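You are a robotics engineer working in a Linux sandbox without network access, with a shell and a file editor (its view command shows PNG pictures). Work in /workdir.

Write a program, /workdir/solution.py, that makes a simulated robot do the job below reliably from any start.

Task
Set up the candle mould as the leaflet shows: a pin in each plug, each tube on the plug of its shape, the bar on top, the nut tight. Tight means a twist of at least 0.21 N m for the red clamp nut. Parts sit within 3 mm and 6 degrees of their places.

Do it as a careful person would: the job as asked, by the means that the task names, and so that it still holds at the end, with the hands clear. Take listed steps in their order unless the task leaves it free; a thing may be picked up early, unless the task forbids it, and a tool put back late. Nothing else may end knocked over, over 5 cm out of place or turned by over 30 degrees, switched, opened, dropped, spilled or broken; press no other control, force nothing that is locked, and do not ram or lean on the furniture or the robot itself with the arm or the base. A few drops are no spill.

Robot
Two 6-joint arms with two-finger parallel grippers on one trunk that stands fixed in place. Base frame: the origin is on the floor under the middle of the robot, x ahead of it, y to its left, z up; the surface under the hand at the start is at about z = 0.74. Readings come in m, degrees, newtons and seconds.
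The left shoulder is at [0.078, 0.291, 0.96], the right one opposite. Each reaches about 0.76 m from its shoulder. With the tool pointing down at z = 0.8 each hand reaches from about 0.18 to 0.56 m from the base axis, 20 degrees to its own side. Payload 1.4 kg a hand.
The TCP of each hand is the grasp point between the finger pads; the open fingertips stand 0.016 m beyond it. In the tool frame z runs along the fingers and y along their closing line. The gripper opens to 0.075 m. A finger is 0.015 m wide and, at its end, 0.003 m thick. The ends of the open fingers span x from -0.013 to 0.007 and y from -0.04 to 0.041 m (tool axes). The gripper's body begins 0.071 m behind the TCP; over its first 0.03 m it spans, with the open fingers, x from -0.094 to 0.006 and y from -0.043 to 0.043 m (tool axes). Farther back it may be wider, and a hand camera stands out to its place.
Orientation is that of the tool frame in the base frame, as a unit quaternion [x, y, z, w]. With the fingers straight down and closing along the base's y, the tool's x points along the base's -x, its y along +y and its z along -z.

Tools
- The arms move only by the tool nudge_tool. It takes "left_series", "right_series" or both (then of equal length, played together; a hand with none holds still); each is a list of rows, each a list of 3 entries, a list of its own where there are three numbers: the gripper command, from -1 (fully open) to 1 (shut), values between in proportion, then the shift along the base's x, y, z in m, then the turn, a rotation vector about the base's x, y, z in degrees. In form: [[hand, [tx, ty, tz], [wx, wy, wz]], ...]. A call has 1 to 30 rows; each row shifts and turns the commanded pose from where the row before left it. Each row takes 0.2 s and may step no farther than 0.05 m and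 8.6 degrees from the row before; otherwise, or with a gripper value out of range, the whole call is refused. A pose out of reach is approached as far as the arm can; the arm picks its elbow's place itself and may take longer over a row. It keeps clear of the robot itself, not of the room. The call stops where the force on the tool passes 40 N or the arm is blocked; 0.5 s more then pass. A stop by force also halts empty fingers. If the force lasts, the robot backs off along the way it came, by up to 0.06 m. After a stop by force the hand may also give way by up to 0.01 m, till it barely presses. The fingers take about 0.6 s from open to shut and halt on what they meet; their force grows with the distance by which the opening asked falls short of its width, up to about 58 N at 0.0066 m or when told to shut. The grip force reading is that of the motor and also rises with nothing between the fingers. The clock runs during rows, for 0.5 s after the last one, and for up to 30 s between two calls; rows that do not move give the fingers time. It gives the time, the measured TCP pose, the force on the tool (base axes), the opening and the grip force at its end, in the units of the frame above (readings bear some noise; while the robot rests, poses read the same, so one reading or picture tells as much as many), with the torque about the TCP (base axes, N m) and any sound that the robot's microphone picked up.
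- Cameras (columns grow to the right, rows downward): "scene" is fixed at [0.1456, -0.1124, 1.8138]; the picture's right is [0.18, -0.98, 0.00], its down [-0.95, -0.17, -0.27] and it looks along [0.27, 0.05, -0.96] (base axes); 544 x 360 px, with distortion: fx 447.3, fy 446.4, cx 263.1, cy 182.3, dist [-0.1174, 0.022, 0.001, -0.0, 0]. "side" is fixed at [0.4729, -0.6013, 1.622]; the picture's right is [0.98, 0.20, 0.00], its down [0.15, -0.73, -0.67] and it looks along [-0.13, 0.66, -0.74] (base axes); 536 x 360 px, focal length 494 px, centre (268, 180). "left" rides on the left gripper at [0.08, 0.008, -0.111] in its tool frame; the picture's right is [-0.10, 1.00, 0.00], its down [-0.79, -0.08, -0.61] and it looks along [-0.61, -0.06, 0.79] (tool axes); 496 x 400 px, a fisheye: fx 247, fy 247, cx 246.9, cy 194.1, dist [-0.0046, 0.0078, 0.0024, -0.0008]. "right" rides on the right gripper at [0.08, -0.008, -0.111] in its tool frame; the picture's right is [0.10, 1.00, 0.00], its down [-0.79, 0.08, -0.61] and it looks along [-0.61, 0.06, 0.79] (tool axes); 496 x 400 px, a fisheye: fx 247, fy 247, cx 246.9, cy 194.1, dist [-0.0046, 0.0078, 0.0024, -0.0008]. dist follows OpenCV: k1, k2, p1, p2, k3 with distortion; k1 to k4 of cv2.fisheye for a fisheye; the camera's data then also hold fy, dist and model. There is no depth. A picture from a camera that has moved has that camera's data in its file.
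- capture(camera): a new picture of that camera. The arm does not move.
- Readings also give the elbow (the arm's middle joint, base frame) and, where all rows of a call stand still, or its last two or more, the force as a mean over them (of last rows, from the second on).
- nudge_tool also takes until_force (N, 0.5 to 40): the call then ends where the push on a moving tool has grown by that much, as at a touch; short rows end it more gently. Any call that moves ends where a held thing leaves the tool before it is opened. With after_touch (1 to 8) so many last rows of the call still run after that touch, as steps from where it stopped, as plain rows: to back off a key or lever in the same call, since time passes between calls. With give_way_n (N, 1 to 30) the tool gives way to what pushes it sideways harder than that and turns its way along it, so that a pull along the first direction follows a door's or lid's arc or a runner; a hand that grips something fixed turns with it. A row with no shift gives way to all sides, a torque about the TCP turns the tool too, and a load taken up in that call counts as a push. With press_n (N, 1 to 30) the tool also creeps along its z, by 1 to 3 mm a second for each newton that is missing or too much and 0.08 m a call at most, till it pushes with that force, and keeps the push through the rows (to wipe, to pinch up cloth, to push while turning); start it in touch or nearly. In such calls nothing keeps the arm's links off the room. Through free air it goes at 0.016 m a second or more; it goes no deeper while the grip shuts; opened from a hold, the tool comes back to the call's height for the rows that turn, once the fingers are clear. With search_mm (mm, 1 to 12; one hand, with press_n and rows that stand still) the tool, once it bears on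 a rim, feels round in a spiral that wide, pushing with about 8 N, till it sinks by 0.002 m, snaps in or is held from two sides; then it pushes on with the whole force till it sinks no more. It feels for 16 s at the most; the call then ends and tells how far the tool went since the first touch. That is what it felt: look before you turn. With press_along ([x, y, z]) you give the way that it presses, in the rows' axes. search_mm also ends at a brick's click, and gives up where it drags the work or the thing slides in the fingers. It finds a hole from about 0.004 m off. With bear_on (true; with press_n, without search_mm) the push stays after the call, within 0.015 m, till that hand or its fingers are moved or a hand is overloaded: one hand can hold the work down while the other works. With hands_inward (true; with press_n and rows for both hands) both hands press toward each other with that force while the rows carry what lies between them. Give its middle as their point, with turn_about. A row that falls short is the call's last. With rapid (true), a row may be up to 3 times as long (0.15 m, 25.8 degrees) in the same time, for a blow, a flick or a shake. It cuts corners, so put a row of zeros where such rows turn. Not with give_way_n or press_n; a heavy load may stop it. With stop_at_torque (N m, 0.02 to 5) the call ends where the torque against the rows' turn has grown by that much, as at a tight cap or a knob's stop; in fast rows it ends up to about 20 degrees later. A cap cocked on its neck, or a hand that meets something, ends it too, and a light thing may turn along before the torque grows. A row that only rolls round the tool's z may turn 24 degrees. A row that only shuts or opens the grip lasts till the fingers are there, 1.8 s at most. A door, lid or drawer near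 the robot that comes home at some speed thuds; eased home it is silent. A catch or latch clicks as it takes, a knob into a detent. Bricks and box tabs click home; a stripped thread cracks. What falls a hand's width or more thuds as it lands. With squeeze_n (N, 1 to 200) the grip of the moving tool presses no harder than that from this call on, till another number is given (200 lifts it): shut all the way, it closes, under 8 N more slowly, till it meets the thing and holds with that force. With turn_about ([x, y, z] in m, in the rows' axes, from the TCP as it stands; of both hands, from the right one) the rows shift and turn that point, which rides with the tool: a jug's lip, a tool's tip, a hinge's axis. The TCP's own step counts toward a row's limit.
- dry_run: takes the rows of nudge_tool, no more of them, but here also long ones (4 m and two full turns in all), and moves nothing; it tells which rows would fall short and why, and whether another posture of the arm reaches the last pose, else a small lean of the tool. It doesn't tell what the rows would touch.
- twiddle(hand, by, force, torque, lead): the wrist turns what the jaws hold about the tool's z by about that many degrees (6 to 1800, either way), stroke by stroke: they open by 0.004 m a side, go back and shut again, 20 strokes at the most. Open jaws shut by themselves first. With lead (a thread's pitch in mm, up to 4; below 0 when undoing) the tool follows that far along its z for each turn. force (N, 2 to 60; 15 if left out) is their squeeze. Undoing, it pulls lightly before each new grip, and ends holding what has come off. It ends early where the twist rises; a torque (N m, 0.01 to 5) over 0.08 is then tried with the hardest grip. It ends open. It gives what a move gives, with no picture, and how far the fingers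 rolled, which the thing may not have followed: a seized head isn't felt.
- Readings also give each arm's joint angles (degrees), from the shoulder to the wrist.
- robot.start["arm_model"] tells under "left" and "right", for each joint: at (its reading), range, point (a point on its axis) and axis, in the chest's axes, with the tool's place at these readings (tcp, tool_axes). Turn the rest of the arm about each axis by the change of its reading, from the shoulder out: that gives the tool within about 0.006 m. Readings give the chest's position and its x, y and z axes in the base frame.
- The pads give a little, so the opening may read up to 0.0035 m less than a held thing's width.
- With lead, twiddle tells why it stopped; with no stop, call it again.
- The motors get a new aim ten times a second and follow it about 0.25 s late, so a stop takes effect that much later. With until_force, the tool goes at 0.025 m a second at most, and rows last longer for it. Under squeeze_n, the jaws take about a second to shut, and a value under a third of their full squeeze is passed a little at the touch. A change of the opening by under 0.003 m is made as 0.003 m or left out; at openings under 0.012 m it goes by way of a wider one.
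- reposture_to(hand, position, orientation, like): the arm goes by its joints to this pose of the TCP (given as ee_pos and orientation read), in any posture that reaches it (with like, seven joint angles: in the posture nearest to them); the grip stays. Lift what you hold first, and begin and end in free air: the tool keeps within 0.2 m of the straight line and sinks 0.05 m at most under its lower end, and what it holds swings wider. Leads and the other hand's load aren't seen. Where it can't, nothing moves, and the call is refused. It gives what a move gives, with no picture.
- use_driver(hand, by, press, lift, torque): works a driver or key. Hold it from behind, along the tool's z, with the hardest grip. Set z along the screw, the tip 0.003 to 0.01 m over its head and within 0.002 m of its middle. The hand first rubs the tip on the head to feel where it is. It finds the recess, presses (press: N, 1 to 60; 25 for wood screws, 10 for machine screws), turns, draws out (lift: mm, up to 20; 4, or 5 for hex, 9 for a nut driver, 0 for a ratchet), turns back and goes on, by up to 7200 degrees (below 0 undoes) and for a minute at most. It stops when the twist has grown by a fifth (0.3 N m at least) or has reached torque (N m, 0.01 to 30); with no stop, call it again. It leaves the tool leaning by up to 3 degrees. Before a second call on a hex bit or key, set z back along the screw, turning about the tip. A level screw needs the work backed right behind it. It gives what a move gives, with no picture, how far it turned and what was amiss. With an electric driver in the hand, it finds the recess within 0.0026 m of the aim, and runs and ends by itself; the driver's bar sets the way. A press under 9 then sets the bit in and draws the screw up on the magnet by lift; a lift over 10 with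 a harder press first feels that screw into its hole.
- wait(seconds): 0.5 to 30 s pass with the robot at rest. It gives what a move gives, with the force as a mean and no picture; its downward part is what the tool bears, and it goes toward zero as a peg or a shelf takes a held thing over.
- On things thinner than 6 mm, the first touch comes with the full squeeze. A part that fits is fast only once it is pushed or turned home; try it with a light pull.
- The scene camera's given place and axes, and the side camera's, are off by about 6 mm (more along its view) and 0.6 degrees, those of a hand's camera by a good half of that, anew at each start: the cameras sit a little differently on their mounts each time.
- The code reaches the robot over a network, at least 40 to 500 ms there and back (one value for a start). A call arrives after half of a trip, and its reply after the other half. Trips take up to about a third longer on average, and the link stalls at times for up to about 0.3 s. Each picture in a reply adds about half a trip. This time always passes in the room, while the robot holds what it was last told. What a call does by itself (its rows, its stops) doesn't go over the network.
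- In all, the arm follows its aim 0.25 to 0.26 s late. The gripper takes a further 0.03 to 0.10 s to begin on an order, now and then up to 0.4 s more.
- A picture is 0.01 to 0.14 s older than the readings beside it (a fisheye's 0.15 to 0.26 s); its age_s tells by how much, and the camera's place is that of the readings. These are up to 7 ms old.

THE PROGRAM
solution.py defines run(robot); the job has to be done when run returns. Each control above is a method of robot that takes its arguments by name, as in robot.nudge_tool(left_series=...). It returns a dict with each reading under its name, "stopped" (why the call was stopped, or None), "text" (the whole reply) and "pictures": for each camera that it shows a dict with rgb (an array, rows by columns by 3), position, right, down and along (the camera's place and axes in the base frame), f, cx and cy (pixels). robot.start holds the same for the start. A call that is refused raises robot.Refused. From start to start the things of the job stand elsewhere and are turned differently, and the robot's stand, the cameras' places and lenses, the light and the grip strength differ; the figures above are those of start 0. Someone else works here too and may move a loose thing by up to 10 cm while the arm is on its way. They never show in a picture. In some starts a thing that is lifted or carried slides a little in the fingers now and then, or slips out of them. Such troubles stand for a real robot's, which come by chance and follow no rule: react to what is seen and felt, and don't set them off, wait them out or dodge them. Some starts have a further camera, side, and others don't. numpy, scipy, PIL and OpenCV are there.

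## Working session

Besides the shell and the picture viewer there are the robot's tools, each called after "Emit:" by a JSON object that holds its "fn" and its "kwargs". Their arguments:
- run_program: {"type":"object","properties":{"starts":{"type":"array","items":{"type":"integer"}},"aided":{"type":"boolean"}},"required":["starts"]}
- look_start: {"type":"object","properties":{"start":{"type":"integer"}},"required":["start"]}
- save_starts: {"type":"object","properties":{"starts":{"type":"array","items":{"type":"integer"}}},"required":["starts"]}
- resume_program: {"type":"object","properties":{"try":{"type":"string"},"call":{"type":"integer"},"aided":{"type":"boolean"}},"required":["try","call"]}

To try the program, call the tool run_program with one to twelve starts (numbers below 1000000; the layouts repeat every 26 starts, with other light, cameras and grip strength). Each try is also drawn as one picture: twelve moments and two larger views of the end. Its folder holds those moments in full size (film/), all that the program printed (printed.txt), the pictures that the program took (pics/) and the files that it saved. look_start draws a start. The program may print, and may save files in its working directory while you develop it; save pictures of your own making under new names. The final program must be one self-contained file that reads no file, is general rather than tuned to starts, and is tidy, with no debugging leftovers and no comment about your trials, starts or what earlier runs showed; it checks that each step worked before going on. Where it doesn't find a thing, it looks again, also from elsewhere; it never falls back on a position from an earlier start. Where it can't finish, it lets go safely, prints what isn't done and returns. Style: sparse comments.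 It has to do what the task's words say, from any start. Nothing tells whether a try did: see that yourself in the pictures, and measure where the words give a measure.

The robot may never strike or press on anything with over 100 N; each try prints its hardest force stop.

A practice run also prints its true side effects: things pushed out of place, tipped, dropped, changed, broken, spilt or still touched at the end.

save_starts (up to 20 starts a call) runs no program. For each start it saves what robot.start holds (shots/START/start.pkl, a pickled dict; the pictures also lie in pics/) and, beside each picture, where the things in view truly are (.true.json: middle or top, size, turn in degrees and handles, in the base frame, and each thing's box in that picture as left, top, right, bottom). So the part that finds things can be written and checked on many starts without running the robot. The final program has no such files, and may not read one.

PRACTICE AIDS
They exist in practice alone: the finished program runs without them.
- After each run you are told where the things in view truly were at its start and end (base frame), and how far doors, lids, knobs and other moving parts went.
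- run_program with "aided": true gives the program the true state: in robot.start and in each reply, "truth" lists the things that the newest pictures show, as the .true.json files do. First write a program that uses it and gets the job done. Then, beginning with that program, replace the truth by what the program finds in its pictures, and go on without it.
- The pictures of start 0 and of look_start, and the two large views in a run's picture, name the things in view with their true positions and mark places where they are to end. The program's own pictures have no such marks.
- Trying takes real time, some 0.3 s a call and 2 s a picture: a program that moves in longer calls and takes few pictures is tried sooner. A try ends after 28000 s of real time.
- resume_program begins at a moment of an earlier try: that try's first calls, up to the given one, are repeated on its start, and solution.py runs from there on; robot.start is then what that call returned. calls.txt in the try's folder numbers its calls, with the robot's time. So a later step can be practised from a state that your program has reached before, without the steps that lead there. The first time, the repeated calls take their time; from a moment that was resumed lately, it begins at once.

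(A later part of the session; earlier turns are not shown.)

View /tmp/b.png

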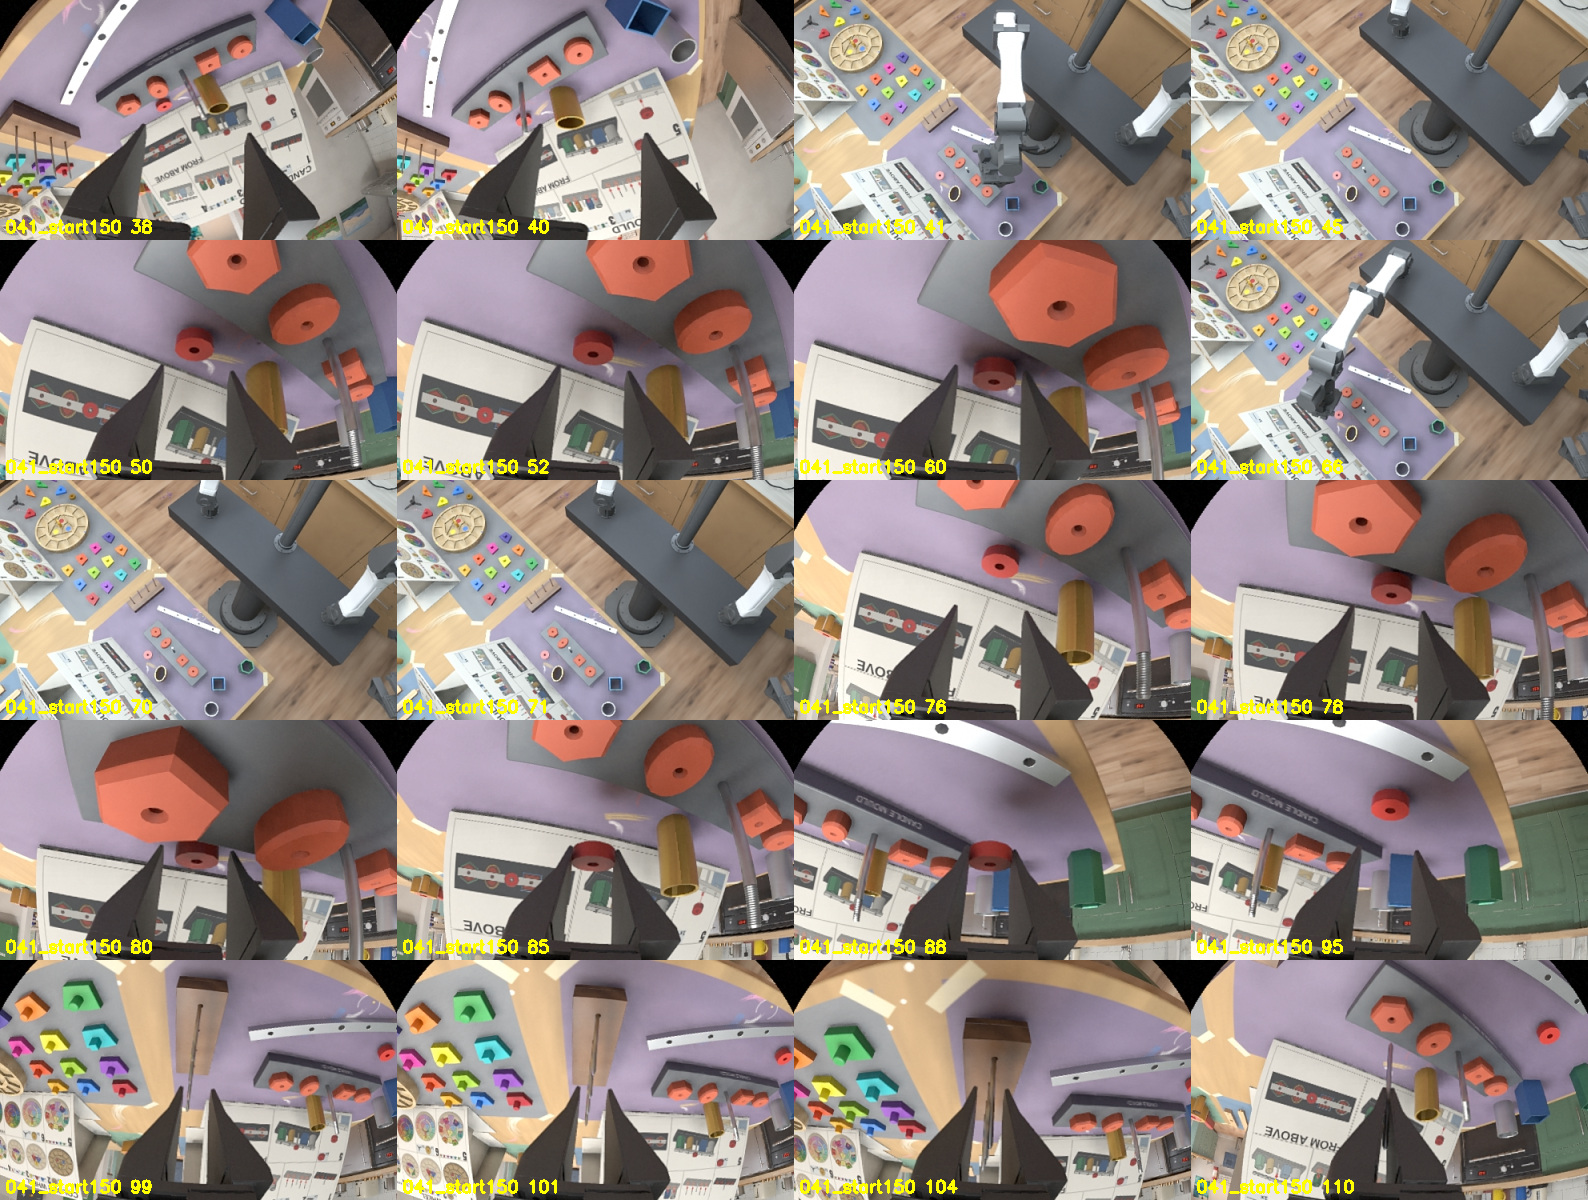

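View /tmp/a.png

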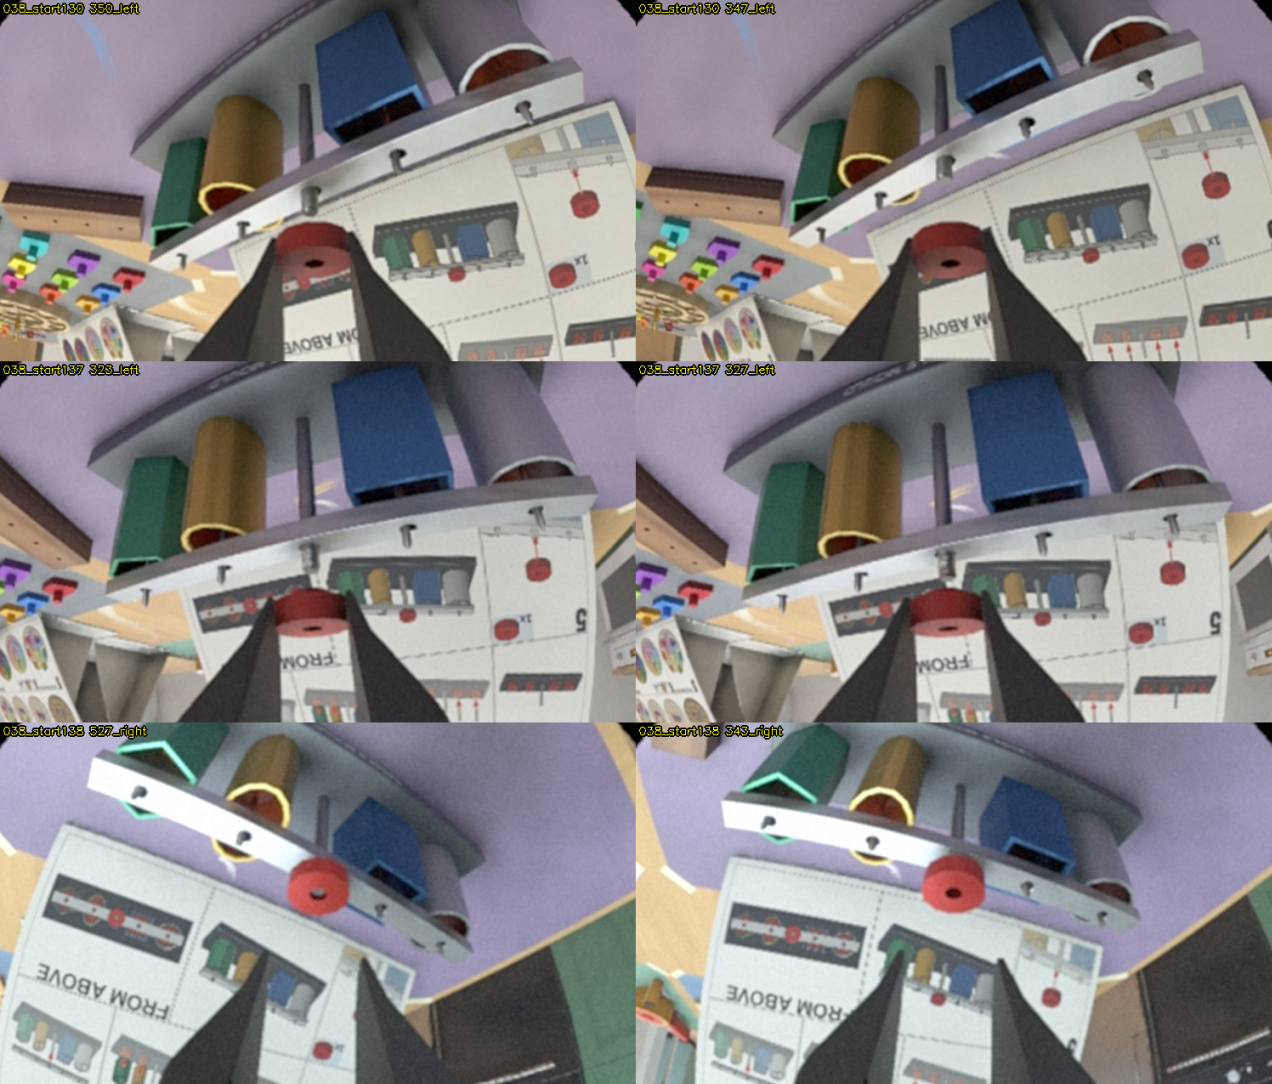

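```bash
cd /workdir; cmp solution.py runs/040_start140/solution.py && cmp solution.py runs/041_start163/solution.py && echo "identical to the tried file"; sed -n 1,22p solution.py; echo ...; grep -nE "open\(|pickle|truth|imwrite|imread|\.npy|os\.|sys\.|debug|TODO|start ?[0-9]|trial" solution.py; grep -n "print(" solution.py; grep -n "#" solution.py | grep -v -- "-----"; python3 -m pyflakes solution.py 2>&1 | head; cat runs/04[01]_start*/printed.txt | sort | uniq -c
```

```text
identical to the tried file
"""Sets up the candle mould: pins, tubes, bar, nut.

The scene camera gives a map of the kit. Each hand calibrates its arm and camera on the
mould base, then fits known part outlines in its own pictures to pick and place the parts.
Poses are 4x4 matrices in the base frame; lengths are in metres, angles in radians.
"""
import copy
from contextlib import suppress

import cv2
import numpy as np
from scipy.optimize import least_squares
from scipy.spatial.transform import Rotation

TABLE = 0.74
UP = np.array([0.0, 0.0, 1.0])
rad = np.radians
norm = np.linalg.norm


class Trouble(Exception):
    """A step did not work out."""
...
1318:        for score, T in detect(rest, Footprint(part) if part.topples else part, middle, radius,
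1436:        middles, half = spots[:, :3, 3] + 0.02 * UP, Footprint(part).half if lying else part.half
1909:                print('Trying again, as %s.' % trouble)
1936:            print('Not done: %s and what comes after it, as %s.' % (name, trouble))
1938:    print('The mould is set up, and the nut took a twist of %.2f N m.' % job.nut.twist)
811:        # Folded any tighter, the forearm meets the shoulder.
961:    # Error terms: joint offsets, sag under load, the tool's seat and the shoulder's seat.
1137:    # Only the fingers and their load may come down to the table.
1766:                # Seen along its length, a pin hardly shows a slide, but it touches down early.
1769:            # Pressed on a rim, the load skids one way; from the other side it will skid over its place.
python3.13: No module named pyflakes
      1 The mould is set up, and the nut took a twist of 0.35 N m.
      3 The mould is set up, and the nut took a twist of 0.36 N m.
      2 The mould is set up, and the nut took a twist of 0.38 N m.
      1 The mould is set up, and the nut took a twist of 0.39 N m.
      1 The mould is set up, and the nut took a twist of 0.40 N m.
      3 The mould is set up, and the nut took a twist of 0.41 N m.
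      3 The mould is set up, and the nut took a twist of 0.42 N m.
      2 The mould is set up, and the nut took a twist of 0.43 N m.
      1 The mould is set up, and the nut took a twist of 0.44 N m.
      2 The mould is set up, and the nut took a twist of 0.45 N m.
      1 The mould is set up, and the nut took a twist of 0.46 N m.
      1 The mould is set up, and the nut took a twist of 0.49 N m.
      1 The mould is set up, and the nut took a twist of 0.50 N m.
      1 The mould is set up, and the nut took a twist of 0.53 N m.
      1 The mould is set up, and the nut took a twist of 0.54 N m.
      1 Trying again, as the nut slipped out of the fingers.
```

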